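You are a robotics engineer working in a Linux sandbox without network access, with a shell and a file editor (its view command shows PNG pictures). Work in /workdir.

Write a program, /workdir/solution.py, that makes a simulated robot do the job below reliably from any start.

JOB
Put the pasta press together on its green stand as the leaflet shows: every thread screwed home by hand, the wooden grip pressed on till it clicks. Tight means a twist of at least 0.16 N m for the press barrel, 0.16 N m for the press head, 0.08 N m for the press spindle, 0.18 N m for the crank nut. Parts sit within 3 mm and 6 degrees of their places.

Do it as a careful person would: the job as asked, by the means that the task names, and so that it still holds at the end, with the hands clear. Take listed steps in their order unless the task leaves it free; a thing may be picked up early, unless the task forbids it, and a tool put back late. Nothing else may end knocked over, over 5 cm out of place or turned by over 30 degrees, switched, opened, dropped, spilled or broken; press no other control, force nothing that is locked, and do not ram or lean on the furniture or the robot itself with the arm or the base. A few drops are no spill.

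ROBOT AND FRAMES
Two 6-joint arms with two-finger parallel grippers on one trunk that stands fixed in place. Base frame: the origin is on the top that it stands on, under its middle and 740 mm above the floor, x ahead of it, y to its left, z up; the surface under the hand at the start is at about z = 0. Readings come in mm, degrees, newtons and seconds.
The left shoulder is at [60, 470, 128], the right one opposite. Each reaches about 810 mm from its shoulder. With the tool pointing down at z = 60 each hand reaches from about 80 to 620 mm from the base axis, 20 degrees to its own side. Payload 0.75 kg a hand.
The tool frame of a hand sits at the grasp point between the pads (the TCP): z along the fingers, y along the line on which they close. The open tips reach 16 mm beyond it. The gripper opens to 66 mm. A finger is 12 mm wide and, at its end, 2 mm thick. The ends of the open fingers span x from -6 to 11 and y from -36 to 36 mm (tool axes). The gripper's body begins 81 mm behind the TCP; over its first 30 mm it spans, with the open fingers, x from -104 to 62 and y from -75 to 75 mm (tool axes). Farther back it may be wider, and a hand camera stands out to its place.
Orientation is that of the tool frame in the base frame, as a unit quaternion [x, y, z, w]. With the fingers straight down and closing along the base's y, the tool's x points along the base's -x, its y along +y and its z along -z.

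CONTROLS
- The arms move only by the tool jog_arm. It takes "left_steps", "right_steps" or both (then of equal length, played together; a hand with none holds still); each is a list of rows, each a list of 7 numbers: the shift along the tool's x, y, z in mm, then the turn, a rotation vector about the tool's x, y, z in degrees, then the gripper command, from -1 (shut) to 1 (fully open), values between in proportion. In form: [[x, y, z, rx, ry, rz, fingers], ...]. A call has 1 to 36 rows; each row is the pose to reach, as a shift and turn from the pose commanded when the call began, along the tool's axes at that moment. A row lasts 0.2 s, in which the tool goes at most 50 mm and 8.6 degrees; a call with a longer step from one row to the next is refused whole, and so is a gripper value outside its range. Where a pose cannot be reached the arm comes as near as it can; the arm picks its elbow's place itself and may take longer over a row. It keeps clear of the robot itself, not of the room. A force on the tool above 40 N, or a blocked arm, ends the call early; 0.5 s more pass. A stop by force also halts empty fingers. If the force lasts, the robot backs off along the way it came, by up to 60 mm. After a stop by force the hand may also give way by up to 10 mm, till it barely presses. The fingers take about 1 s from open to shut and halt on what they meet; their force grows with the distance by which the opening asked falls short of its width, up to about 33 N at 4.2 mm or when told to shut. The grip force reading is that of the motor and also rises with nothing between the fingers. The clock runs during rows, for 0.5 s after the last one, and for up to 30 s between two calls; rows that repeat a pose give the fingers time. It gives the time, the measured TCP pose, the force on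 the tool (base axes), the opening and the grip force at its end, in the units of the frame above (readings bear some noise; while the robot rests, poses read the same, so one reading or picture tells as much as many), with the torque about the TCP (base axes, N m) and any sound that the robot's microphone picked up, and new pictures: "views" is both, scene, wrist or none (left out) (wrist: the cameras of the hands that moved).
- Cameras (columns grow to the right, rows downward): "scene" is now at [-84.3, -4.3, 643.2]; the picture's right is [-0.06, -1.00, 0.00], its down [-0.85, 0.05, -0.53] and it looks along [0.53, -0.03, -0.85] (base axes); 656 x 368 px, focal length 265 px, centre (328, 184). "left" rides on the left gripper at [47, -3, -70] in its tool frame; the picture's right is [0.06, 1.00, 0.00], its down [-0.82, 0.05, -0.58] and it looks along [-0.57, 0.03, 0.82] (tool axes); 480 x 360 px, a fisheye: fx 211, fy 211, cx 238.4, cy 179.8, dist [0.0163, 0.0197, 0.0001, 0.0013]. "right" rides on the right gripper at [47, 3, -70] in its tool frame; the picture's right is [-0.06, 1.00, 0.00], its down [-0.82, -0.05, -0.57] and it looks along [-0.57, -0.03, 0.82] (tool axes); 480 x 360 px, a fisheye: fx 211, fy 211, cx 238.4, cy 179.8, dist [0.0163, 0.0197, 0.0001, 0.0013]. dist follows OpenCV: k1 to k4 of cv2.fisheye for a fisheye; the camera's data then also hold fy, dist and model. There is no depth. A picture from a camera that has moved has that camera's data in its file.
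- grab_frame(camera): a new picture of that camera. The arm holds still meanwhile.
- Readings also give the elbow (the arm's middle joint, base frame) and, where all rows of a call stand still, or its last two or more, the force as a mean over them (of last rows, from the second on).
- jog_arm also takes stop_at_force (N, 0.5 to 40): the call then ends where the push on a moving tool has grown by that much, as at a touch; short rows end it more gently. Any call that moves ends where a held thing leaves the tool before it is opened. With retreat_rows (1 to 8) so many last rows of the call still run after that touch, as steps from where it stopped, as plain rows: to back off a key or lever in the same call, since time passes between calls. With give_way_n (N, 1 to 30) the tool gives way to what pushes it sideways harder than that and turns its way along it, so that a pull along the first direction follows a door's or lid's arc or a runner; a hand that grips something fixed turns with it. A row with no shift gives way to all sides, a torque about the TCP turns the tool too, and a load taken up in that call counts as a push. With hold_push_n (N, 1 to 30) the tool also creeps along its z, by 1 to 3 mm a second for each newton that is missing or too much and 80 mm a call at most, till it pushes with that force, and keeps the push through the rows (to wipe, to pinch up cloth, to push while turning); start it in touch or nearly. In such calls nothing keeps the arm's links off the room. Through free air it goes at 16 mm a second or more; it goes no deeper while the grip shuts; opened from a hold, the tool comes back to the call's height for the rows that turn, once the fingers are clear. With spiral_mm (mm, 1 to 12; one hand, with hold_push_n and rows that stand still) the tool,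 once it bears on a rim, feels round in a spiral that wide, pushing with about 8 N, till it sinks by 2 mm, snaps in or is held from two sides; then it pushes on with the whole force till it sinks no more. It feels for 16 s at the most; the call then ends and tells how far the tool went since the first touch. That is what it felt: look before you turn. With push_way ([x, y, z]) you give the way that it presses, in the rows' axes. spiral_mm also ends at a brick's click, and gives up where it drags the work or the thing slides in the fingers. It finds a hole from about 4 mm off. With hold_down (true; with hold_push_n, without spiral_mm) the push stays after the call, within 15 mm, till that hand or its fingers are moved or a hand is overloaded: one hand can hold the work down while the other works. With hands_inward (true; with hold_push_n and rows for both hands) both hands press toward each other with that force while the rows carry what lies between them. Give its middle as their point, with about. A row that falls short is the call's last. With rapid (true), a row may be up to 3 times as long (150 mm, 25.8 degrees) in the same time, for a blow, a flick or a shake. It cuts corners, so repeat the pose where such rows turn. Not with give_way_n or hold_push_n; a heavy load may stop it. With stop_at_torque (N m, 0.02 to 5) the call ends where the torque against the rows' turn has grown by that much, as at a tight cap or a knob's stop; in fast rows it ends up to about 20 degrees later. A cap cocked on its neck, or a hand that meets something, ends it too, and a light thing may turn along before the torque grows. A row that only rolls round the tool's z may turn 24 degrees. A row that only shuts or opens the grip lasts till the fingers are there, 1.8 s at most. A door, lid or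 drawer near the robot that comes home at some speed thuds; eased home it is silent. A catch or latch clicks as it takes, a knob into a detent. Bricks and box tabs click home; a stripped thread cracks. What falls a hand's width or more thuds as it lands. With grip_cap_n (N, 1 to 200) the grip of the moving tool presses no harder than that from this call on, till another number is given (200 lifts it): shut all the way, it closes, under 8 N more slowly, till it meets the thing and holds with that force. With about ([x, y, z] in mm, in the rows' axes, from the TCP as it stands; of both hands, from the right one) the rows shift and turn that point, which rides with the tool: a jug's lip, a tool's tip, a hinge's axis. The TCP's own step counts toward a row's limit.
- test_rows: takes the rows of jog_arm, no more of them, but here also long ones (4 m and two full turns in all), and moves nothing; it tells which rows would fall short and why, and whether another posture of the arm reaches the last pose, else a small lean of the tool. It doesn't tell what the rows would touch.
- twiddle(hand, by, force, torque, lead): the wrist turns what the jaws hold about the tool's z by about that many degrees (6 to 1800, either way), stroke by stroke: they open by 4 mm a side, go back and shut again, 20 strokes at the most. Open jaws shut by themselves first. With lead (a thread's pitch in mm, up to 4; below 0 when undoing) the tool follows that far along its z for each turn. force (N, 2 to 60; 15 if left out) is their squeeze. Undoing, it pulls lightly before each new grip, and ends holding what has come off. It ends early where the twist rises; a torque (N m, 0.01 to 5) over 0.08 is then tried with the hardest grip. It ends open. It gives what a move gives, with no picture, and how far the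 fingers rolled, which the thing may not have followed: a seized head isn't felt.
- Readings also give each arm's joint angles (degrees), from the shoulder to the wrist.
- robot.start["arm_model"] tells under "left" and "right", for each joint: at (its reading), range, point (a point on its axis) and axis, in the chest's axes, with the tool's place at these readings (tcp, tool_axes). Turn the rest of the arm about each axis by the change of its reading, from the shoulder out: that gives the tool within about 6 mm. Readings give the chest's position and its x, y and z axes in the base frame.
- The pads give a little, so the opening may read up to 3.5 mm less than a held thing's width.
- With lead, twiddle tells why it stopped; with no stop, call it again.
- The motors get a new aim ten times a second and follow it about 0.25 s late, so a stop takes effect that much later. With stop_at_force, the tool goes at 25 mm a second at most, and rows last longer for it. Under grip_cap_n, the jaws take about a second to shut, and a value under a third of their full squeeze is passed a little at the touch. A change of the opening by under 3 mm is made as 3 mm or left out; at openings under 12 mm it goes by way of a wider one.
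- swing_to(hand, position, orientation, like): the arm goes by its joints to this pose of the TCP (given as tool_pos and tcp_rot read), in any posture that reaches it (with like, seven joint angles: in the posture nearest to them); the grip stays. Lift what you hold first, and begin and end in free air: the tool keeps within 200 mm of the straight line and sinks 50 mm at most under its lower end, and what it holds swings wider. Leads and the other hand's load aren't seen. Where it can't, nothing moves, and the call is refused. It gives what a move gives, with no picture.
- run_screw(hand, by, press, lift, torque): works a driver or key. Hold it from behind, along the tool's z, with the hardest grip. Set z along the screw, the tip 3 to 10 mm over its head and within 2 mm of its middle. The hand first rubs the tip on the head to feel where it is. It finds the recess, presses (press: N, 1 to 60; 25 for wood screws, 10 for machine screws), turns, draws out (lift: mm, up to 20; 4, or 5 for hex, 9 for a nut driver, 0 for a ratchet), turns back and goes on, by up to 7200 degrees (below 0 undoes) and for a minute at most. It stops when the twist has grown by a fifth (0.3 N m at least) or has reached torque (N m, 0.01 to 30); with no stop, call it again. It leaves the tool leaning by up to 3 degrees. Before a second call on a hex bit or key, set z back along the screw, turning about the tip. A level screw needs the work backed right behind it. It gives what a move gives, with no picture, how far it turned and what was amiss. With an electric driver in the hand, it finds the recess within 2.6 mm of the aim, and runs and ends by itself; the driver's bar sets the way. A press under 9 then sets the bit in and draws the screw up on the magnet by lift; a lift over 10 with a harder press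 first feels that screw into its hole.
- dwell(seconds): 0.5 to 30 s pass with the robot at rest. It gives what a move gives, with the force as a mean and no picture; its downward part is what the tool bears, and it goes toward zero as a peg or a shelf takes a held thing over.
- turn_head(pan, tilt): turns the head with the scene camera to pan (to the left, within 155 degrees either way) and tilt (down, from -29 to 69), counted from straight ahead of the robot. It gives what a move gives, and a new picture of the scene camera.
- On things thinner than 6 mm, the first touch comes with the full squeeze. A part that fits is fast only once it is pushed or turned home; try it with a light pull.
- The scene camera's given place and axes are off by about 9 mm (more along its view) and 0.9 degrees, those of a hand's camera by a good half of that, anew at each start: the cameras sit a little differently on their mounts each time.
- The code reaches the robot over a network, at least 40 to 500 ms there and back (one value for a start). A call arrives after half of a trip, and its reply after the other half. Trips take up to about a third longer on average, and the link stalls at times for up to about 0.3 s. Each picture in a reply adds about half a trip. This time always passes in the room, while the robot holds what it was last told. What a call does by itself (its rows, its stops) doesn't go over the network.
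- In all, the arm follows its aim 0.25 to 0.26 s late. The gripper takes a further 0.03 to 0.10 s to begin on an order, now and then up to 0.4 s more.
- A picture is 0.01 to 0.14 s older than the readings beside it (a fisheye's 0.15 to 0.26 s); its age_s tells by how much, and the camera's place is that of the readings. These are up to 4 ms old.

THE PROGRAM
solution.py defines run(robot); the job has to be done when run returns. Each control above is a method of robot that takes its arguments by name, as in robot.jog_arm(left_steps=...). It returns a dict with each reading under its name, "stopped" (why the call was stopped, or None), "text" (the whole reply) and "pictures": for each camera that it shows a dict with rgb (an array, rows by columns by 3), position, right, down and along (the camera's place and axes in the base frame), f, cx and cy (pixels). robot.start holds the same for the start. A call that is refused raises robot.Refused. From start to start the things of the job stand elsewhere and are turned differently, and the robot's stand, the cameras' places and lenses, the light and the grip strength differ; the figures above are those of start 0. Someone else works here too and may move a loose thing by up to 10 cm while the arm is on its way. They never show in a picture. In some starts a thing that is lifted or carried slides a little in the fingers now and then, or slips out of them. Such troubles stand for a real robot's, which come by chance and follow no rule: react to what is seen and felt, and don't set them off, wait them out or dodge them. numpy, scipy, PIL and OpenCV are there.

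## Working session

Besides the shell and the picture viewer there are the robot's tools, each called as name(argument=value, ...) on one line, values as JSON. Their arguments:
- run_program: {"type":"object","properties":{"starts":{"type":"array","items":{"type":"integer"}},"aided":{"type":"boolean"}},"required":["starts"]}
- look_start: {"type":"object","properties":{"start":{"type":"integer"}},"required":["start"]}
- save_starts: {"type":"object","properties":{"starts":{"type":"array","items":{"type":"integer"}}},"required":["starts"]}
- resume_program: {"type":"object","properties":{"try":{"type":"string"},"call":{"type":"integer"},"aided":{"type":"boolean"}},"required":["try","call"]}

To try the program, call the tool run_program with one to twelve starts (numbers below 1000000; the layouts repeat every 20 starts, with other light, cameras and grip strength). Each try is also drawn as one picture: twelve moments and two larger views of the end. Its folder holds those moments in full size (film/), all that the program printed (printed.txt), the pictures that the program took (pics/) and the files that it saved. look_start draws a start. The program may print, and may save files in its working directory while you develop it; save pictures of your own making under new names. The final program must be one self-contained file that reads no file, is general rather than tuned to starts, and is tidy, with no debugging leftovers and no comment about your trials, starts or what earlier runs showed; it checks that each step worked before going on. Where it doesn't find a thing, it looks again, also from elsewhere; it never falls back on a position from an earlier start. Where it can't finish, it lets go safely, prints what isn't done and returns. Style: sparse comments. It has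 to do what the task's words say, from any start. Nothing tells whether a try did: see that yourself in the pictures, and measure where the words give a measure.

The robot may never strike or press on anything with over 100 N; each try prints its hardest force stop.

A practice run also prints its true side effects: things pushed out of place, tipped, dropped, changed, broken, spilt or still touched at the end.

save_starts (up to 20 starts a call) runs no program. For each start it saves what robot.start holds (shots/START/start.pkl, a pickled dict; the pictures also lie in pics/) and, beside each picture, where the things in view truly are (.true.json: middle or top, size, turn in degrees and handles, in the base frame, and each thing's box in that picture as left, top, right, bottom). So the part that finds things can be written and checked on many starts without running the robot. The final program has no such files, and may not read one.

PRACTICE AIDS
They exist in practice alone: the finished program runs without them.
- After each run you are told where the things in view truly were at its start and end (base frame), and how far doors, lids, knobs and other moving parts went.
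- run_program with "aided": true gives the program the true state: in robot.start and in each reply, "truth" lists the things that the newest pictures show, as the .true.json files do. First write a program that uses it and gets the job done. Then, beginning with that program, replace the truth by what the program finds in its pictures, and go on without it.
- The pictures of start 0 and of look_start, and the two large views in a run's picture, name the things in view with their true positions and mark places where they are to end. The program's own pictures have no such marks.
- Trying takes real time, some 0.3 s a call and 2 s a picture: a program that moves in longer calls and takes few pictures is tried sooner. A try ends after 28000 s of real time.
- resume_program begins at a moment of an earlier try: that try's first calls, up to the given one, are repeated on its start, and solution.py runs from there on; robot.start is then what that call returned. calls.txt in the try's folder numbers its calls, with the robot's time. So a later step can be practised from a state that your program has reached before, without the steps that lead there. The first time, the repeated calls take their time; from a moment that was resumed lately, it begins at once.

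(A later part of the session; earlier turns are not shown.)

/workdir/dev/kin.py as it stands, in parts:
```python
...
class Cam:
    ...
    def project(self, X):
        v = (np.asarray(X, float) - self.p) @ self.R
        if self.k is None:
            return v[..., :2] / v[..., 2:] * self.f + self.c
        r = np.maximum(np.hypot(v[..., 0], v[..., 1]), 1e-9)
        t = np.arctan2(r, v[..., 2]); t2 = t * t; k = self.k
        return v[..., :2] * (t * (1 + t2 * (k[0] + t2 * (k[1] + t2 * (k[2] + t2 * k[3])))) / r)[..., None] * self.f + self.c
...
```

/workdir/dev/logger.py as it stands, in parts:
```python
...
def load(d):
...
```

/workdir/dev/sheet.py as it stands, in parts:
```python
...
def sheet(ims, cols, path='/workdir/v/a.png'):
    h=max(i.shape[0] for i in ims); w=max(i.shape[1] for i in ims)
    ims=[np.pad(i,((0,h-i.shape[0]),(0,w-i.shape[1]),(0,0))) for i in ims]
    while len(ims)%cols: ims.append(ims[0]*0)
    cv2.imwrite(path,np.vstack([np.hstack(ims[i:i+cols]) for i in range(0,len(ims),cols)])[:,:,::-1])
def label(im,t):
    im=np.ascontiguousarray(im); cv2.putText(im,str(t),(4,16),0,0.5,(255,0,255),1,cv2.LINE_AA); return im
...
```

View /workdir/v/a.png

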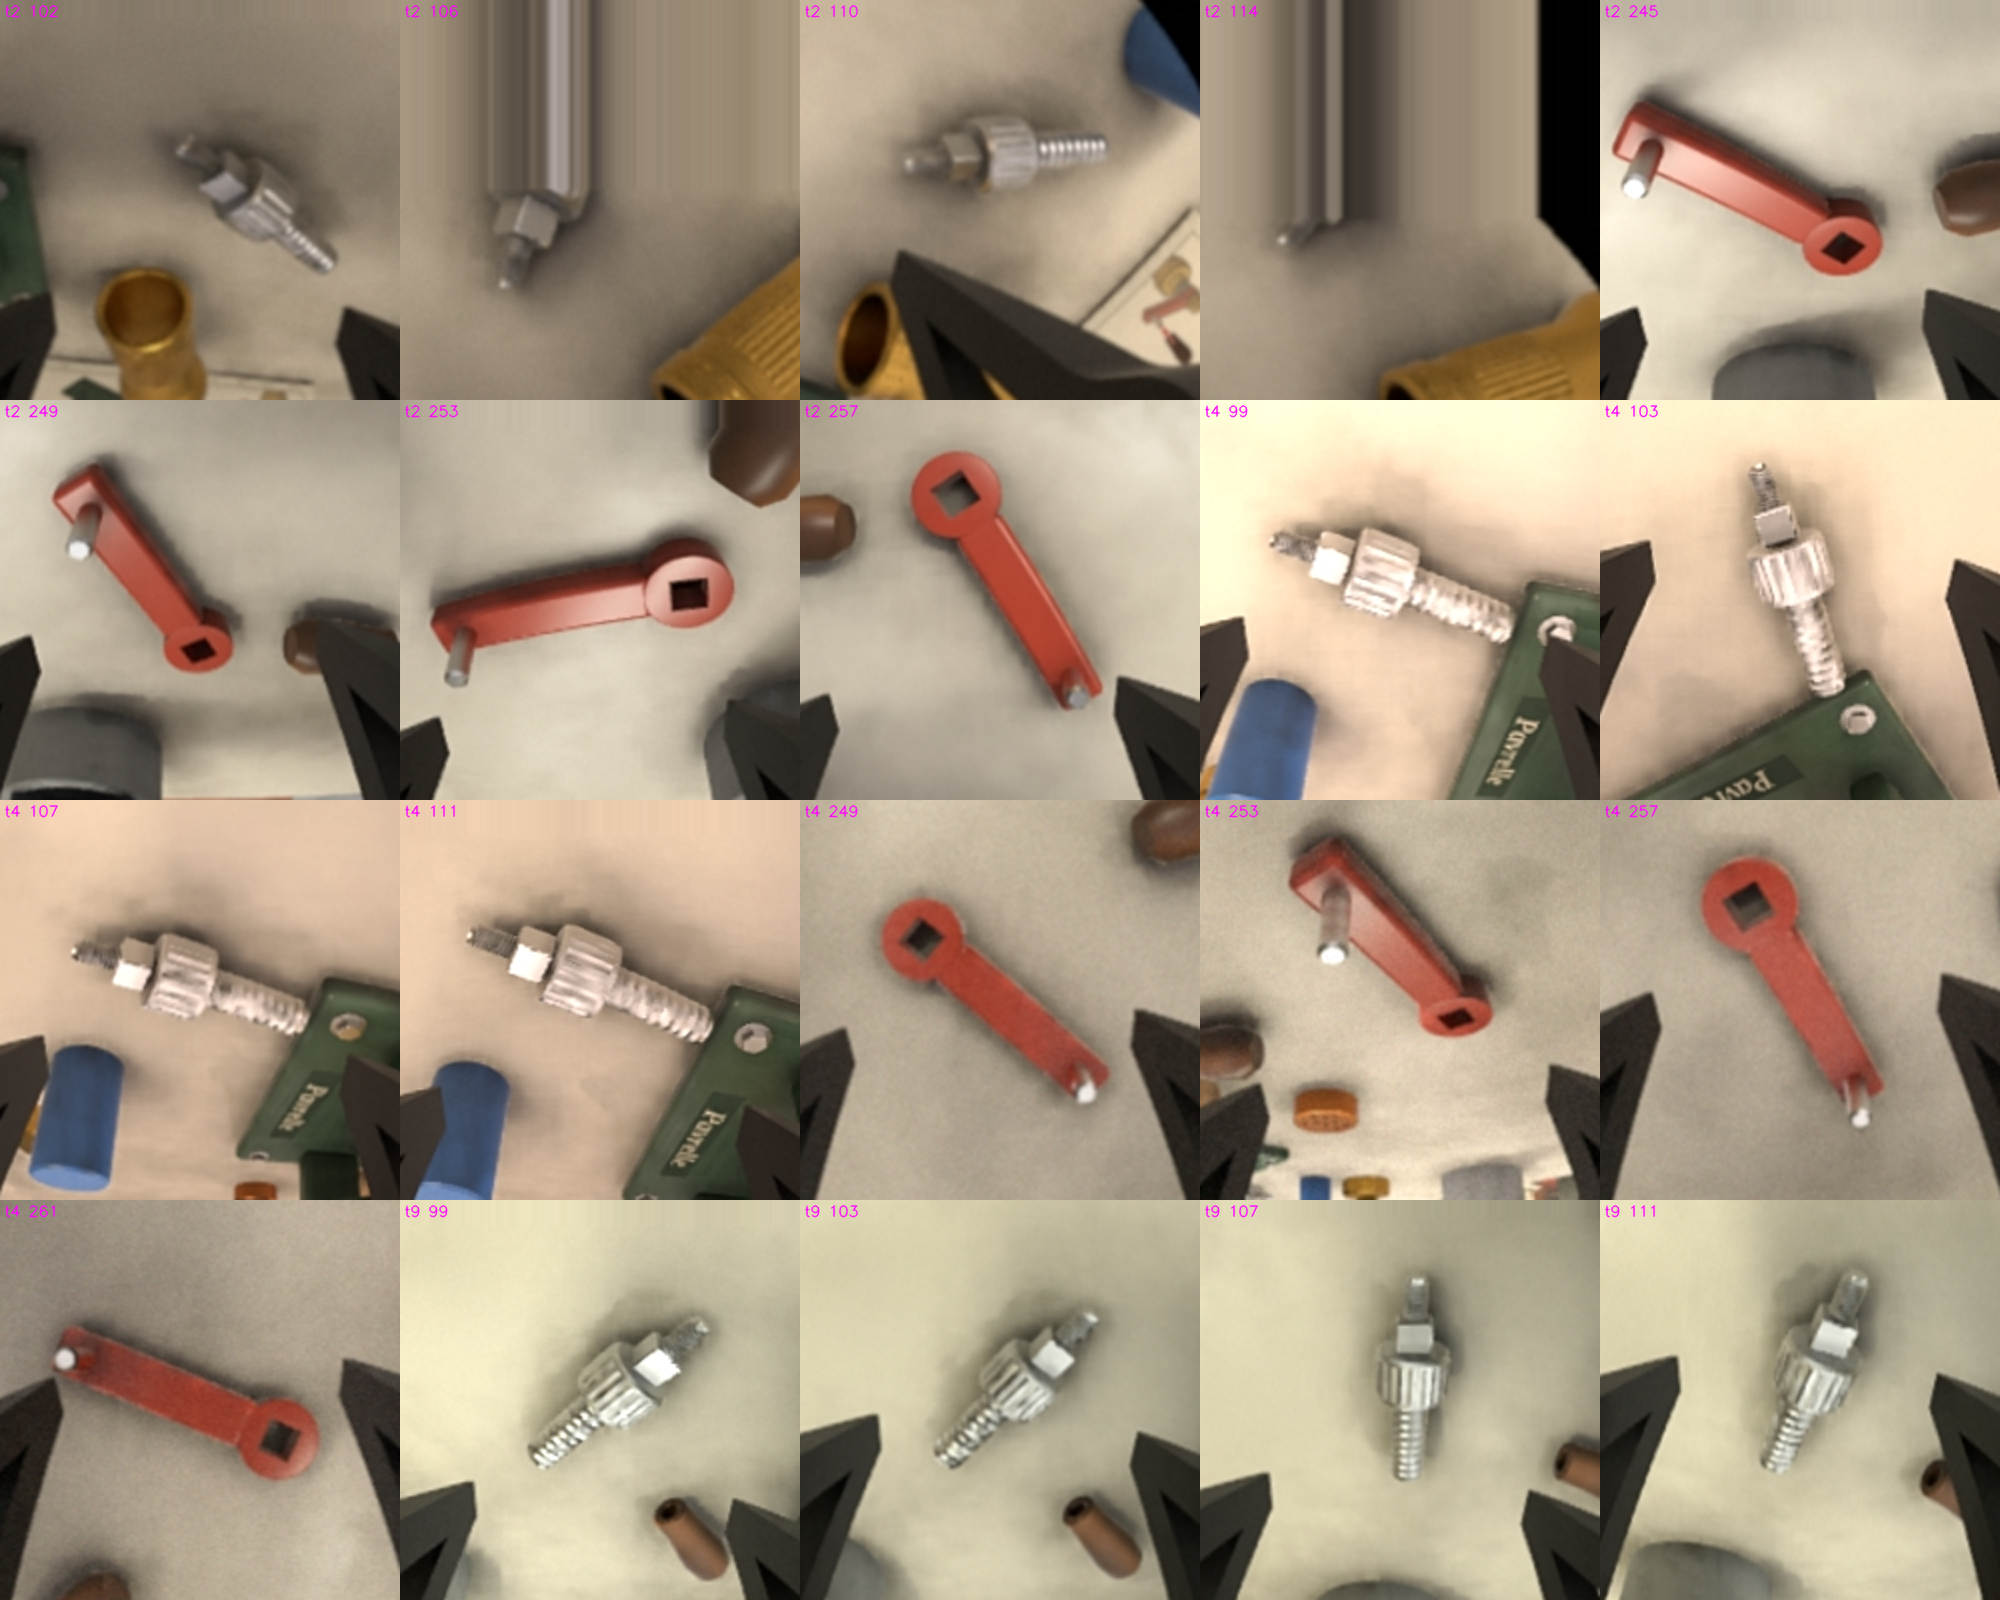

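```bash
cd /workdir; cat > dev/vis0.py <<'EOF'
import cv2
from scipy.spatial import ConvexHull
from kin import *

def unit(v):
    return v / np.maximum(np.linalg.norm(v, axis=-1, keepdims=True), 1e-9)
def frame(p=(0, 0, 0), R=np.eye(3)):
    T = np.eye(4); T[:3, :3] = R; T[:3, 3] = p
    return T
def inv(T):
    return frame(-T[:3, :3].T @ T[:3, 3], T[:3, :3].T)
def carry(T, X):
    return np.asarray(X, float) @ T[:3, :3].T + T[:3, 3]
def twist(x):
    return frame(x[:3], Rot.from_rotvec(x[3:6]).as_matrix())
def untwist(T):
    return np.concatenate([T[:3, 3], Rot.from_matrix(T[:3, :3]).as_rotvec()])

class Hull:
    def __init__(self, corners):
        V = np.array(corners, float); h = ConvexHull(V); N = h.equations[:, :3]
        self.planes = np.unique(h.equations.round(6), axis=0)
        self.edges = []
        for i, near in enumerate(h.neighbors):
            for k, j in enumerate(near):
                if j > i and N[i] @ N[j] < 0.999:
                    a, b = V[np.delete(h.simplices[i], k)]
                    self.edges.append((a, b, N[i], N[j]))
    def enter(self, c, D):
        rate, gap = D @ self.planes[:, :3].T, -(self.planes[:, :3] @ c + self.planes[:, 3])
        t = gap / np.where(np.abs(rate) < 1e-9, 1e-9, rate)
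        a, b = np.where(rate < 0, t, 0).max(1), np.where(rate >= 0, t, np.inf).min(1)
        return np.where(a <= b, a, np.inf)
    def outline(self, c, step):
        for a, b, m, n in self.edges:
            if (m @ (c - a) > 0) != (n @ (c - a) > 0):
                yield stretch(a, b, m + n, step)

def stretch(a, b, out, step):
    n = max(1, int(np.linalg.norm(b - a) / step))
    return a + (b - a) * ((np.arange(n) + 0.5) / n)[:, None], np.tile(unit(b - a), (n, 1)), np.tile(out, (n, 1))
def circle(x, y, r, z, step):
    a = np.linspace(0, 2 * np.pi, max(10, int(2 * np.pi * r / step)), endpoint=False)
    out = np.stack([np.cos(a), np.sin(a), 0 * a], 1)
    return out * r + [x, y, z], np.cross([0, 0, 1], out), out

class Cone:
    def __init__(self, r0, z0, r1, z1, x=0, y=0):
        self.r0, self.z0, self.r1, self.z1, self.x, self.y = r0, z0, r1, z1, x, y
        self.k = (r1 - r0) / (z1 - z0)
    def enter(self, c, D):
        dz = np.where(np.abs(D[:, 2]) < 1e-9, 1e-9, D[:, 2])
        ta, tb = np.sort([(self.z0 - c[2]) / dz, (self.z1 - c[2]) / dz], axis=0)
        ta = np.maximum(ta, 0)
        x, y, r = c[0] - self.x, c[1] - self.y, self.r0 + self.k * (c[2] - self.z0)
        A = D[:, 0] ** 2 + D[:, 1] ** 2 - (self.k * dz) ** 2 + 1e-12
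        B = x * D[:, 0] + y * D[:, 1] - r * self.k * dz
        C = x * x + y * y - r * r
        disc = B * B - A * C
        t = np.where(A * ta * ta + 2 * B * ta + C <= 0, ta, np.where(disc >= 0, (-B - np.sqrt(np.abs(disc))) / A, np.inf))
        return np.where((t >= ta) & (t <= tb), t, np.inf)
    def outline(self, c, step):
        for r, z, cap in ((self.r0, self.z0, -1), (self.r1, self.z1, 1)):
            X, T, out = circle(self.x, self.y, r, z, step)
            side = unit(out - [0, 0, self.k])
            keep = (((c - X) * side).sum(1) > 0) != (cap * (c[2] - z) > 0)
            yield X[keep], T[keep], side[keep] + [0, 0, cap]
        x, y = c[0] - self.x, c[1] - self.y
        q = (self.r0 + self.k * (c[2] - self.z0)) / max(np.hypot(x, y), 1e-9)
        if abs(q) < 1:
            for a in np.arctan2(y, x) + np.arccos(q) * np.array([-1, 1]):
                out = np.array([np.cos(a), np.sin(a), 0])
                yield stretch(out * self.r0 + [self.x, self.y, self.z0], out * self.r1 + [self.x, self.y, self.z1], out - [0, 0, self.k], step)

def turned(*profile):
    return [Cone(*a, *b) for a, b in zip(profile, profile[1:]) if b[1] > a[1]]
def box(x0, x1, y0, y1, z0, z1):
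    return Hull([(x, y, z) for x in (x0, x1) for y in (y0, y1) for z in (z0, z1)])

class Shape:
    def __init__(self, pieces, rings=(), lines=(), blind=()):
        self.pieces, self.rings, self.lines, self.blind = pieces, rings, lines, list(blind)
    def enter(self, c, D):
        return np.min([p.enter(c, D) for p in self.pieces + self.blind], axis=0)
    def outline(self, c, step):
        rim = [s for p in self.pieces for s in p.outline(c, step)]
        marks = [circle(*r, step) for r in self.rings] + [stretch(np.array(a, float), np.array(b, float), np.array(o, float), step) for a, b, o in self.lines]
        X, T, out = (np.concatenate(a) for a in zip(*rim, *marks))
        mark = np.arange(len(X)) >= sum(len(s[0]) for s in rim)
        O = unit(np.cross(X - c, T)); O *= np.sign((O * out).sum(1))[:, None]
        far = np.linalg.norm(X - c, axis=1)
        t = self.enter(c, unit(X + np.where(mark[:, None], 0, 0.4) * O - c))
        keep = np.where(mark, t > far - 1, t > far + 8)
        return X[keep], T[keep], O[keep], np.isinf(t[keep])

def sample(img, uv):
    uv = np.asarray(uv, np.float32)
    flat = uv.reshape(len(uv), -1, 2)
    return cv2.remap(img, flat[..., 0], flat[..., 1], cv2.INTER_LINEAR, borderMode=cv2.BORDER_REPLICATE).reshape(*uv.shape[:-1], -1)

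def features(rgb):
    f = np.log(rgb.astype(np.float32) + 14)
    return np.dstack([f.mean(2), 1.2 * (f[..., 0] - f[..., 1]), 1.2 * ((f[..., 0] + f[..., 1]) / 2 - f[..., 2])])

def contour(cam, shape, T, others=(), px=4.0):
    c = carry(inv(T), cam.p)
    X, Tn, O, outer = shape.outline(c, px * np.linalg.norm(c) / cam.f[0])
    W, Tw, Ow = carry(T, X), Tn @ T[:3, :3].T, O @ T[:3, :3].T
    u = cam.project(W)
    keep = (u > 3).all(1) & (u < np.array(cam.rgb.shape[1::-1]) - 4).all(1) & (np.linalg.norm(u - cam.c, axis=1) < 228)
    far = np.linalg.norm(W - cam.p, axis=1)
    for s, Ts in others:
        D = unit(W + Ow - cam.p) @ Ts[:3, :3]
        keep &= s.enter(carry(inv(Ts), cam.p), D) > far + 2
    W, Tw, Ow, u, outer = W[keep], Tw[keep], Ow[keep], u[keep], outer[keep]
    t = unit(cam.project(W + 0.1 * Tw) - u)
    n = t[:, ::-1] * [1, -1]
    gain = ((cam.project(W + 0.1 * Ow) - u) * n).sum(1) * 10
    n *= np.sign(gain)[:, None]
    return W, Ow * np.abs(gain)[:, None], u, n, outer

def edges(feat, u, n, reach):
    s = np.arange(-reach - 1, reach + 1.01, 0.5)
    t = n[:, ::-1] * [1, -1]
    uv = u[:, None, None] + s[:, None, None] * n[:, None, None] + np.array([-1.3, 0, 1.3])[:, None] * t[:, None, None]
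    f = sample(feat, uv).mean(2)
    g = np.linalg.norm(f[:, 3:-1] - f[:, 1:-3], axis=2)
    return s[2:-2], g

def peaks(s, g):
    a, b, c = g[:, :-2], g[:, 1:-1], g[:, 2:]
    top = (b >= a) & (b > c)
    pos = s[1:-1] + 0.25 * np.clip((c - a) / np.maximum(2 * b - a - c, 1e-6), -1, 1)
    w = np.where(top, b ** 2 / (b ** 2 + 0.05 ** 2) * np.clip(b / g.max(1, keepdims=True).clip(1e-6), 0, 1) ** 1, 0)
    return pos, w

def settle(J, pos, w, prior, x0, widths):
    x = np.zeros(J.shape[1])
    for sd in widths:
        d = pos - (J @ x)[:, None]
        p = w * np.exp(-0.5 * (d / sd) ** 2)
        tot = p.sum(1)
        wt = tot / (tot + 0.08)
        res = (p * pos).sum(1) / np.maximum(tot, 1e-9)
        H = (J.T * wt) @ J / sd ** 2
        x = np.linalg.solve(H + prior, (J.T * wt) @ res / sd ** 2 - prior @ x0)
    return x, H, wt, res

def draw(cam, items, s=2):
    im = cv2.resize(cam.rgb, None, fx=s, fy=s, interpolation=cv2.INTER_CUBIC)
    for u, col in items:
        for p in u:
            cv2.circle(im, tuple(np.round(((p + 0.5) * s - 0.5) * 16).astype(int)), 12, col, -1, cv2.LINE_AA, 4)
    return im
EOF
cat > dev/t3.py <<'EOF'
import sys; sys.path.insert(0,'/workdir/dev')
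from vis0 import *; from logger import load; from sheet import *
L=load('/workdir/runs/006_start9')
ims=[label(r['pictures'][kw['camera']]['rgb'],f'{i} {tag}') for i,(n,kw,r,tag) in enumerate(L) if n=='grab_frame']
sheet(ims[:5]+ims[5:31:4],4)
EOF
python3 dev/t3.py
```

```text
(no output)
```

View /workdir/v/a.png

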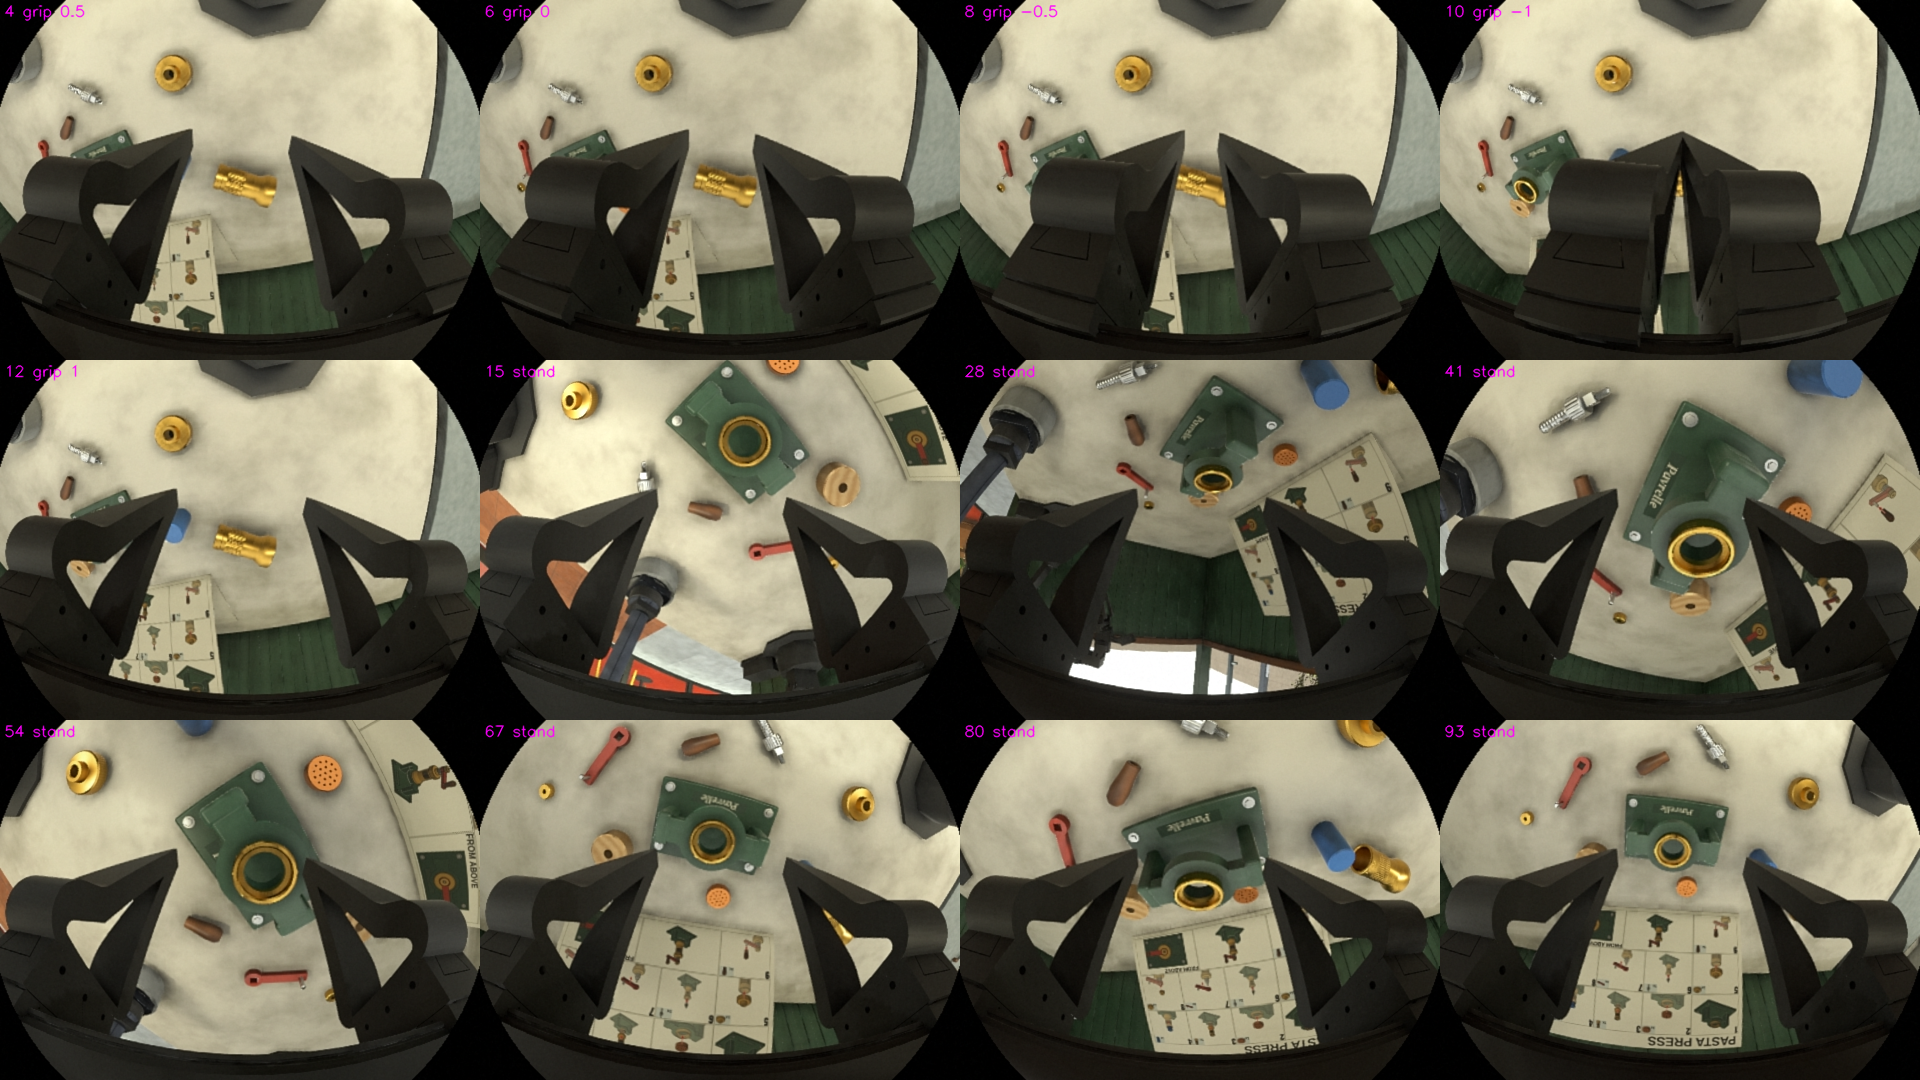

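```bash
cd /workdir; cat > dev/boot.py <<'EOF'
import sys; sys.path.insert(0,'/workdir/dev')
from vis0 import *; from logger import load; from sheet import *
from scipy.optimize import least_squares
import pickle, itertools
np.set_printoptions(precision=2,suppress=True,linewidth=160)
def chroma(rgb):
    f=np.log(cv2.GaussianBlur(rgb,(0,0),0.8).astype(np.float32)+6)
    l,a,b=f.mean(2),f[...,0]-f[...,1],f[...,2]-f[...,1]
    m=(l>np.percentile(l[:200],55))&(np.abs(a)<0.3)&(np.abs(b)<0.45); m[200:]=0
    return l-np.median(l[m]),a-np.median(a[m]),b-np.median(b[m])
def blobs(rgb):
    l,a,b=chroma(rgb); out={}
    cls={'gold':(b<-0.4)&(a>0.05)&(a<-0.55*b)&(l>-1.6),'copper':(b<-0.25)&(a>0.4)&(a<-1.6*b)&(a>-0.6*b)&(l>-1.3),'red':(a>0.6)&(a>-2.5*b),'blue':(b>0.3)&(a<-0.2)&(l>-1.6),
         'brown':(a>0.25)&(a<0.7)&(b<0)&(a>-1.2*b)&(l<-0.6),'wood':(a>0.1)&(a<0.35)&(b<-0.12)&(b>-0.4)&(l>-0.6)}
    for k,m in cls.items():
        m=cv2.morphologyEx(cv2.morphologyEx(m.astype(np.uint8),cv2.MORPH_OPEN,np.ones((2,2))),cv2.MORPH_CLOSE,np.ones((5,5)))
        n,lab,st,ce=cv2.connectedComponentsWithStats(m)
        out[k]=np.array([[*ce[i],st[i,4]] for i in range(1,n) if st[i,4]>25]).reshape(-1,3)
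    return out
KIND={'spaghetti die':('copper',38),'blue piston':('blue',48),'press crank':('red',50),'press barrel':('gold',75),'press head':('gold',55),'crank nut':('gold',24),'wooden crank grip':('brown',33),'spindle holder':('wood',62)}
def moved(cam,T):
    import copy
    c=copy.copy(cam); c.p,c.R=T[:3,3],T[:3,:3]; return c
def coarse(cam,truth):
    B=blobs(cam.rgb); T0=frame(cam.p,cam.R); pairs=[]
    for n,(k,d) in KIND.items():
        if n not in truth: continue
        X=np.array(truth[n]['centre']); u=cam.project(X); ex=(d/np.linalg.norm(X-cam.p)*211)**2*0.8
        for b in B[k]:
            if np.linalg.norm(b[:2]-u)<55 and 0.45<b[2]/ex<2.2: pairs.append((n,X,b[:2]))
    if len(pairs)<3: return None
    X=np.array([p[1] for p in pairs]); U=np.array([p[2] for p in pairs])
    def res(x,idx): return np.concatenate([(moved(cam,T0@twist(x)).project(X[idx])-U[idx]).ravel()/2,x[:3]/8,x[3:]/0.07])
    best=None
    for i,j in itertools.combinations(range(len(pairs)),2):
        if pairs[i][0]==pairs[j][0]: continue
        x=least_squares(res,np.zeros(6),args=([i,j],),max_nfev=4).x
        e=np.linalg.norm(moved(cam,T0@twist(x)).project(X)-U,axis=1); sc=np.maximum(0,8-e).sum()
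        if best is None or sc>best[0]: best=(sc,np.where(e<8)[0])
    if best is None or len(best[1])<3: return None
    x=least_squares(res,np.zeros(6),args=(best[1],),loss='soft_l1').x
    return T0@twist(x),len(best[1])
if __name__=='__main__':
    data=[]
    for d in ('005_start0','006_start2','006_start4','006_start9'):
        L=load('/workdir/runs/'+d); last={}; state=None
        for i,(n,kw,r,tag) in enumerate(L):
            for t in r.get('truth') or []: last[t['name']]=t
            if 't' in r: state=r
            if n=='grab_frame':
                h=kw['camera']; cam=Cam(r['pictures'][h]); c=coarse(cam,last)
                data.append(dict(run=d,i=i,hand=h,tag=tag,cam=cam,truth=dict(last),r={k:v for k,v in state.items() if k not in('pictures','text')},extra=kw.get('extra'),T=c and c[0],n=c and c[1]))
        for h in SIDE:
            E=np.array([untwist(inv(frame(x['cam'].p,x['cam'].R))@x['T'])*[1,1,1,57.3,57.3,57.3] for x in data if x['run']==d and x['hand']==h and x['T'] is not None])
            if len(E): print(d,h,len(E),np.median(E,0),E.std(0))
    pickle.dump(data,open('/workdir/dev/data0.pkl','wb'))
EOF
time python3 dev/boot.py
```

```text
005_start0 right 1 [ 1.72 -4.43 -6.73 -0.96  4.73  2.25] [0. 0. 0. 0. 0. 0.]
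006_start2 left 16 [-2.31 -0.21  4.32 -2.94  0.07  1.28] [3.4  2.64 4.55 1.65 1.92 1.37]
006_start2 right 26 [ 0.33 -0.02  0.79  1.24  1.16 -1.91] [3.09 2.7  5.15 1.5  1.41 1.59]
006_start4 left 25 [ 0.61  0.09  3.78 -0.67 -0.08 -1.62] [3.81 3.27 4.63 0.96 0.51 1.41]
006_start4 right 23 [-0.27  1.14 -2.58 -0.59 -1.15  3.72] [1.64 2.93 2.63 1.53 1.33 1.67]
006_start9 left 29 [-0.04  2.07 -8.22  0.14 -0.92 -2.11] [2.58 3.55 3.75 1.22 0.84 0.94]
006_start9 right 22 [-0.78  1.11  9.85  0.53 -1.14  2.35] [3.37 3.72 2.66 0.77 0.64 0.94]
real	0m7.964s
user	0m7.210s
sys	0m1.179s
```

```bash
cd /workdir; cat > dev/models0.py <<'EOF'
from vis0 import *
DIM = dict(
 die=dict(r=21, h=16, c=0.7), piston=dict(r=19, h=62, c=1.0), nut=dict(r=13, h=14, c=1, hole=4.5), holder=dict(r=32, h=32, c=1, hole=7.5),
 head=dict(r=29, z1=18, r2=25, z2=22, rb=13, h=34, hole=7.5, c=0.7),
 barrel=dict(r=30, z1=16, z2=30, r2=23.5, z3=58, r3=24, z4=90, r4=23, h=105),
 grip=dict(r0=9, z1=15, r1=10, z2=34, r2=12.5, z3=45, r3=12, r4=7, h=52),
 spindle=dict(r0=7, z1=36, r1=12.5, z2=56, sq=6.5, z3=68, r3=4, h=84),
 crank=dict(r=15, h=13, w=10, t=12, L=88, px=78, pr=4, ph=34, sq=6.5),
 stand=dict(a=58, b=83, t=8, bx=47, by=72, bz=10, br=6, rr=25, rz=88, ri=17, dz=76, dr=40, d0=62, lx=20, ly0=54, ly1=70, lz=78))
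def build(k, d):
    g = type('D', (), d)
    if k in ('die', 'piston'): return Shape(turned((g.r, 0), (g.r, g.h - g.c), (g.r - g.c, g.h)))
    if k in ('nut', 'holder'): return Shape(turned((g.r - g.c, 0), (g.r, g.c), (g.r, g.h - g.c), (g.r - g.c, g.h)), rings=[(0, 0, g.hole, g.h)])
    if k == 'head': return Shape(turned((g.r - g.c, 0), (g.r, g.c), (g.r, g.z1), (g.r2, g.z2), (g.rb, g.z2), (g.rb, g.h)), rings=[(0, 0, g.hole, g.h)])
    if k == 'barrel': return Shape(turned((g.r, 0), (g.r, g.z1), (g.r2, g.z2), (g.r2, g.z3), (g.r3, g.z3), (g.r3, g.z4), (g.r4, g.z4), (g.r4, g.h)))
    if k == 'grip': return Shape(turned((g.r0, 0), (g.r1, g.z1), (g.r2, g.z2), (g.r3, g.z3), (g.r4, g.h)))
    if k == 'spindle': return Shape(turned((g.r0, 0), (g.r0, g.z1), (g.r1, g.z1), (g.r1, g.z2), (g.r3, g.z2), (g.r3, g.h)), blind=[Cone(g.sq * 1.4, g.z2, g.sq * 1.4, g.z3)])
    if k == 'crank':
        s = g.sq
        return Shape([Cone(g.r, 0, g.r, g.h), box(0, g.L, -g.w, g.w, 0, g.t), Cone(g.pr, g.t, g.pr, g.ph, x=g.px)],
                     lines=[((s, -s, g.h), (s, s, g.h), (1, 0, 0)), ((-s, -s, g.h), (-s, s, g.h), (-1, 0, 0)), ((-s, s, g.h), (s, s, g.h), (0, 1, 0)), ((-s, -s, g.h), (s, -s, g.h), (0, -1, 0))])
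    if k == 'stand':
        return Shape([box(-g.a, g.a, -g.b, g.b, 0, g.t), Cone(g.rr, g.dz, g.rr, g.rz), Cone(g.dr, g.d0, g.dr, g.dz), box(-g.lx, g.lx, g.ly0, g.ly1, g.t, g.lz), box(-g.lx, g.lx, -g.ly1, -g.ly0, g.t, g.lz)],
                     rings=[(x * g.bx, y * g.by, g.br, g.bz) for x in (-1, 1) for y in (-1, 1)], blind=[box(-15, 15, -60, 60, g.d0, g.dz)])
NAME = {'spaghetti die': 'die', 'blue piston': 'piston', 'press crank': 'crank', 'press barrel': 'barrel', 'press head': 'head', 'crank nut': 'nut',
        'wooden crank grip': 'grip', 'spindle holder': 'holder', 'press spindle': 'spindle'}
MID = dict(die=(0, 0, 8), piston=(0, 0, 31), crank=(36.5, 0, 17), barrel=(0, 0, 52.5), head=(0, 0, 17), nut=(0, 0, 7), grip=(0, 0, 26), holder=(0, 0, 16), spindle=(0, 0, 42))
def true_pose(t):
    k = NAME[t['name']]
    R = rz(np.radians(t['yaw'])) @ ry(np.radians(t['tilt']))
    return frame(np.array(t['centre']) - R @ MID[k], R)
EOF
cat > dev/t4.py <<'EOF'
from boot import *; from models0 import *
data=pickle.load(open('/workdir/dev/data0.pkl','rb'))
S={k:build(k,d) for k,d in DIM.items()}
ims=[]
for x in [x for x in data if x['run']=='006_start9' and x['n'] and x['n']>=5][5::7][:4]:
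    cam=moved(x['cam'],x['T']); items=[]
    for n,t in x['truth'].items():
        if n in NAME: items.append((contour(cam,S[NAME[n]],true_pose(t))[2],(0,255,255)))
    items.append((contour(cam,S['stand'],frame([285,72,0]))[2],(255,0,255)))
    ims.append(label(draw(cam,items)[:520],x['i']))
sheet(ims,2)
EOF
cd dev; python3 t4.py
```

```text
(no output)
```

View /workdir/v/a.png

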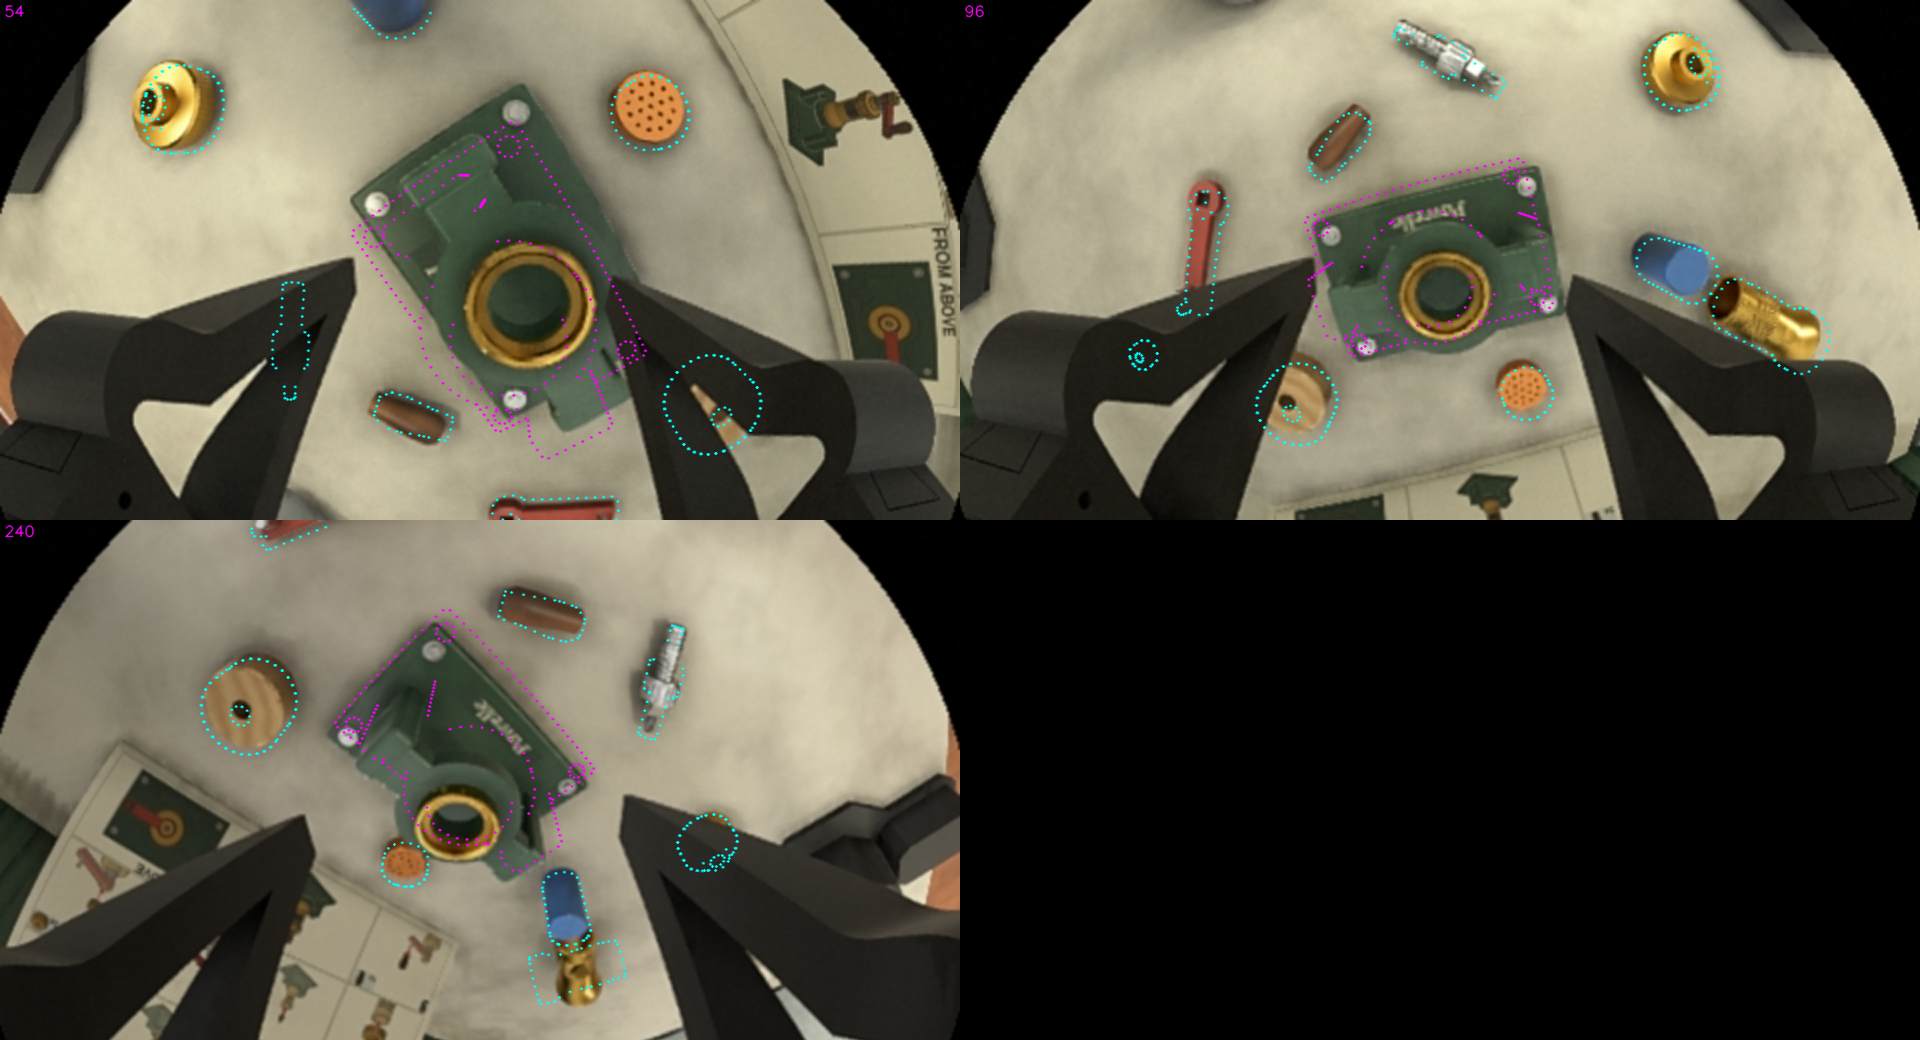

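```bash
cd /workdir/dev; cat > ba.py <<'EOF'
from boot import *; from models0 import *
from scipy.spatial import cKDTree
import os, copy, json
def finger_mask(data):
    M={}
    for key in {(x['run'],x['hand']) for x in data}:
        A=np.array([x['cam'].rgb.max(2) for x in data if (x['run'],x['hand'])==key and not x['tag'].startswith('grip ')])
        m=(np.percentile(A,85,axis=0)<95).astype(np.uint8)
        M[key]=cv2.dilate(m,np.ones((9,9)))
    return M
def points(x,k,S,P,M):
    cam=moved(x['cam'],x['T'])
    near=[j for j in P if j!=k and (cam.project(P[j][:3,3])[1]<400) and np.linalg.norm(P[j][:3,3]-P[k][:3,3])<260]
    W,G,u,n,outer=contour(cam,S[k],P[k],[(S[j],P[j]) for j in near],px=3)
    ok=M[x['run'],x['hand']][u[:,1].astype(int),u[:,0].astype(int)]==0
    return cam,W[ok],G[ok],u[ok],n[ok]
def bodies(x,PO):
    out={}
    for n,t in x['truth'].items():
        if n in NAME and (x['run'],n,tuple(t['centre'])) in PO: out[NAME[n]]=(x['run'],n,tuple(t['centre']))
    out['stand']=(x['run'],'stand'); return out
def refine(x,S,PO,M,use,reach,widths):
    K=bodies(x,PO); P={k:PO[v] for k,v in K.items()}; feat=features(x['cam'].rgb); Js,Ps,Ws=[],[],[]
    for k in P:
        if k not in use or np.linalg.norm(P[k][:3,3]-x['T'][:3,3])>520: continue
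        cam,W,G,u,n=points(x,k,S,P,M)
        if len(W)<5: continue
        pos,w=peaks(*edges(feat,u,n,reach)); Js.append(-np.hstack([G,np.cross(W-cam.p,G)])); Ws.append(w)
    if not Js: x['q']=0; return
    d,H,wt,res=settle(np.vstack(Js),pos,np.vstack(Ws),np.diag(1/np.array([6,6,6,.03,.03,.03])**2),np.zeros(6),widths) if False else settle(np.vstack(Js),np.vstack([peaks(*edges(feat,*points(x,k,S,P,M)[3:],reach))[0] for k in P if k in use and np.linalg.norm(P[k][:3,3]-x['T'][:3,3])<=520 and len(points(x,k,S,P,M)[1])>=5]),np.vstack(Ws),np.diag(1/np.array([6,6,6,.03,.03,.03])**2),np.zeros(6),widths)
    x['T']=frame(x['T'][:3,3]+d[:3],Rot.from_rotvec(d[3:]).as_matrix()@x['T'][:3,:3]); x['q']=wt.mean(); x['m']=len(wt)
def joint_step(data,D,PO,PRI,M,reach,sd,free_dims=True,only=None):
    S={k:build(k,d) for k,d in D.items()}
    dims=[(k,a) for k in D for a in D[k] if a!='c' and (only is None or k in only)] if free_dims else []
    Sd={(k,a):build(k,{**D[k],a:D[k][a]+0.3}) for k,a in dims}
    keys=list(PO); n0=len(dims); n1=n0+6*len(keys); N=n1+6*len(data); H=np.zeros((N,N)); b=np.zeros(N); st={}
    for ix,x in enumerate(data):
        K=bodies(x,PO); P={k:PO[v] for k,v in K.items()}; feat=features(x['cam'].rgb)
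        for k in P:
            dist=np.linalg.norm(P[k][:3,3]-x['T'][:3,3])
            if dist>450: continue
            cam,W,G,u,n=points(x,k,S,P,M)
            if len(W)<8: continue
            pos,w=peaks(*edges(feat,u,n,reach)); p=w*np.exp(-0.5*(pos/sd)**2); tot=p.sum(1); wt=tot/(tot+0.08); res=(p*pos).sum(1)/np.maximum(tot,1e-9)
            st.setdefault(k,[]).append(np.c_[wt,res])
            cols=[np.hstack([G,np.cross(W-P[k][:3,3],G)]),-np.hstack([G,np.cross(W-cam.p,G)])]; idx=[*range(n0+6*keys.index(K[k]),n0+6*keys.index(K[k])+6),*range(n1+6*ix,n1+6*ix+6)]
            for j,(kk,a) in enumerate(dims):
                if kk==k:
                    _,_,u2,n2,_=contour(cam,Sd[kk,a],P[k],px=3)
                    dd,i=cKDTree(np.c_[u2,n2*4]).query(np.c_[u,n*4])
                    cols.append((((u2[i]-u)*(n+n2[i])/2).sum(1)/0.3*(dd<2.5))[:,None]); idx.append(j)
            J=np.hstack(cols); H[np.ix_(idx,idx)]+=(J.T*wt)@J; b[idx]+=(J.T*wt)@res
    for j,(k,a) in enumerate(dims):
        H[j,j]+=5 if (k,a) not in FIX else 1e6
    for j,key in enumerate(keys):
        s=slice(n0+6*j,n0+6*j+6); T0,sg=PRI[key]; e=np.r_[PO[key][:3,3]-T0[:3,3],Rot.from_matrix(PO[key][:3,:3]@T0[:3,:3].T).as_rotvec()]
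        H[s,s]+=np.diag(1/sg**2); b[s]-=e/sg**2
    H[n1:,n1:]+=np.diag(np.tile(1/np.array([5,5,5,.03,.03,.03])**2,len(data)))
    d=np.linalg.solve(H,b); up=lambda T,d: frame(T[:3,3]+d[:3],Rot.from_rotvec(d[3:]).as_matrix()@T[:3,:3])
    for j,(k,a) in enumerate(dims): D[k][a]=round(float(D[k][a]+np.clip(d[j],-2.5,2.5)),2)
    for j,key in enumerate(keys): PO[key]=up(PO[key],d[n0+6*j:n0+6*j+6])
    for ix,x in enumerate(data):
        x['T']=up(x['T'],d[n1+6*ix:n1+6*ix+6]); x['H']=H[n1+6*ix:n1+6*ix+6,n1+6*ix:n1+6*ix+6].copy()
    print(' '.join(f"{k}:{np.vstack(v)[:,0].mean():.2f}/{np.sqrt(np.average(np.vstack(v)[:,1]**2,weights=np.vstack(v)[:,0])):.2f}" for k,v in st.items()),flush=True)
FIX={('die','h'),('piston','h'),('nut','h'),('holder','h')}
def show(xs,D,PO,M):
    S={k:build(k,d) for k,d in D.items()}; ims=[]
    for x in xs:
        P={k:PO[v] for k,v in bodies(x,PO).items()}
        ims.append(label(draw(x['cam'],[(points(x,k,S,P,M)[3],(255,0,255)) for k in P])[:500],f"{x['run']} {x['i']}"))
    sheet(ims,2)
if __name__=='__main__':
    data=pickle.load(open('data0.pkl','rb')); M=finger_mask([x for x in data if x['run']!='005_start0'])
    data=[x for x in data if x['T'] is not None and x['run']!='005_start0' and not x['tag'].startswith('grip ')]
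    PO,PRI={},{}
    for run in {x['run'] for x in data}:
        for t in load('/workdir/runs/'+run)[0][2]['truth']:
            if t['name'] in NAME:
                key=(run,t['name'],tuple(t['centre'])); PO[key]=true_pose(t); lying=t['tilt']>45
                PRI[key]=(PO[key],np.array([1,1,.5,.01,.01,.02]) if lying else np.array([.3,.3,.02,1e-4,1e-4,.01]) if 'crank'!=NAME[t['name']] else np.array([1,1,.02,1e-4,1e-4,.01]))
        PO[run,'stand']=frame([0,0,-1000])
    S={k:build(k,d) for k,d in DIM.items()}
    for x in data:
        for reach,w in ((7,(4,3,2,1.5)),(4,(2,1.5,1,.8))): refine(x,S,PO,M,set(S)-{'stand'},reach,w)
    print(np.round([x['q'] for x in data],1))
    data=[x for x in data if x['q']>0.5]
    # bolts and ring
    for run in sorted({x['run'] for x in data}):
        acc=np.zeros((400,600)); cnt=np.zeros((400,600))+1; gx,gy=np.mgrid[100:500,-250:350]
        for x in data:
            if x['run']==run and x['tag']=='stand':
                u=moved(x['cam'],x['T']).project(np.dstack([gx,gy,0*gx+10])); ok=(sample(M[run,x['hand']]*255,u)[...,0]==0)&(u>0).all(2)&(u[...,1]<360)
                acc+=sample(x['cam'].rgb,u).mean(2)*ok; cnt+=ok
        cv2.imwrite(f'/workdir/v/{run}.png',acc/cnt)
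    pickle.dump((data,DIM,PO,PRI,M),open('data1.pkl','wb'))
    sheet([cv2.imread(f'/workdir/v/{run}.png') for run in sorted({x['run'] for x in data})],3)
EOF
time python3 ba.py
```

```text
[0.6 0.7 0.7 0.7 0.7 0.6 0.7 0.7 0.6 0.8 0.7 0.7 0.6 0.6 0.9 0.8 0.8 0.9 0.8 0.9 0.8 0.9 0.9 0.8 0.9 0.8 0.9 0.8 0.7 0.8 0.8 0.8 0.6 0.8 0.8 0.8 0.7 0.8 0.5
 0.8 0.9 0.8 0.8 0.8 0.8 0.8 0.8 0.7 0.6 0.8 0.6 0.8 0.8 0.8 0.7 0.8 0.8 0.8 0.8 0.8 0.7 0.6 0.8 0.8 0.6 0.8 0.8 0.8 0.8 0.8 0.8 0.8 0.8 0.7 0.8 0.8 0.8 0.7
 0.8 0.8 0.8 0.8 0.8 0.8 0.8 0.7 0.8 0.8 0.8 0.8 0.8 0.8 0.8 0.8 0.8 0.9 0.8 0.7 0.8 0.9 0.8 0.8 0.8 0.8 0.8 0.8 0.8 0.7 0.8 0.7 0.8 0.8 0.8 0.8 0.8 0.6 0.8
 0.5 0.7 0.8 0.8 0.7 0.8 0.8][ WARN:0@13.131] global loadsave.cpp:1063 imwrite_ Unsupported depth image for selected encoder is fallbacked to CV_8U.

real	0m15.194s
user	0m14.918s
sys	0m0.364s
```

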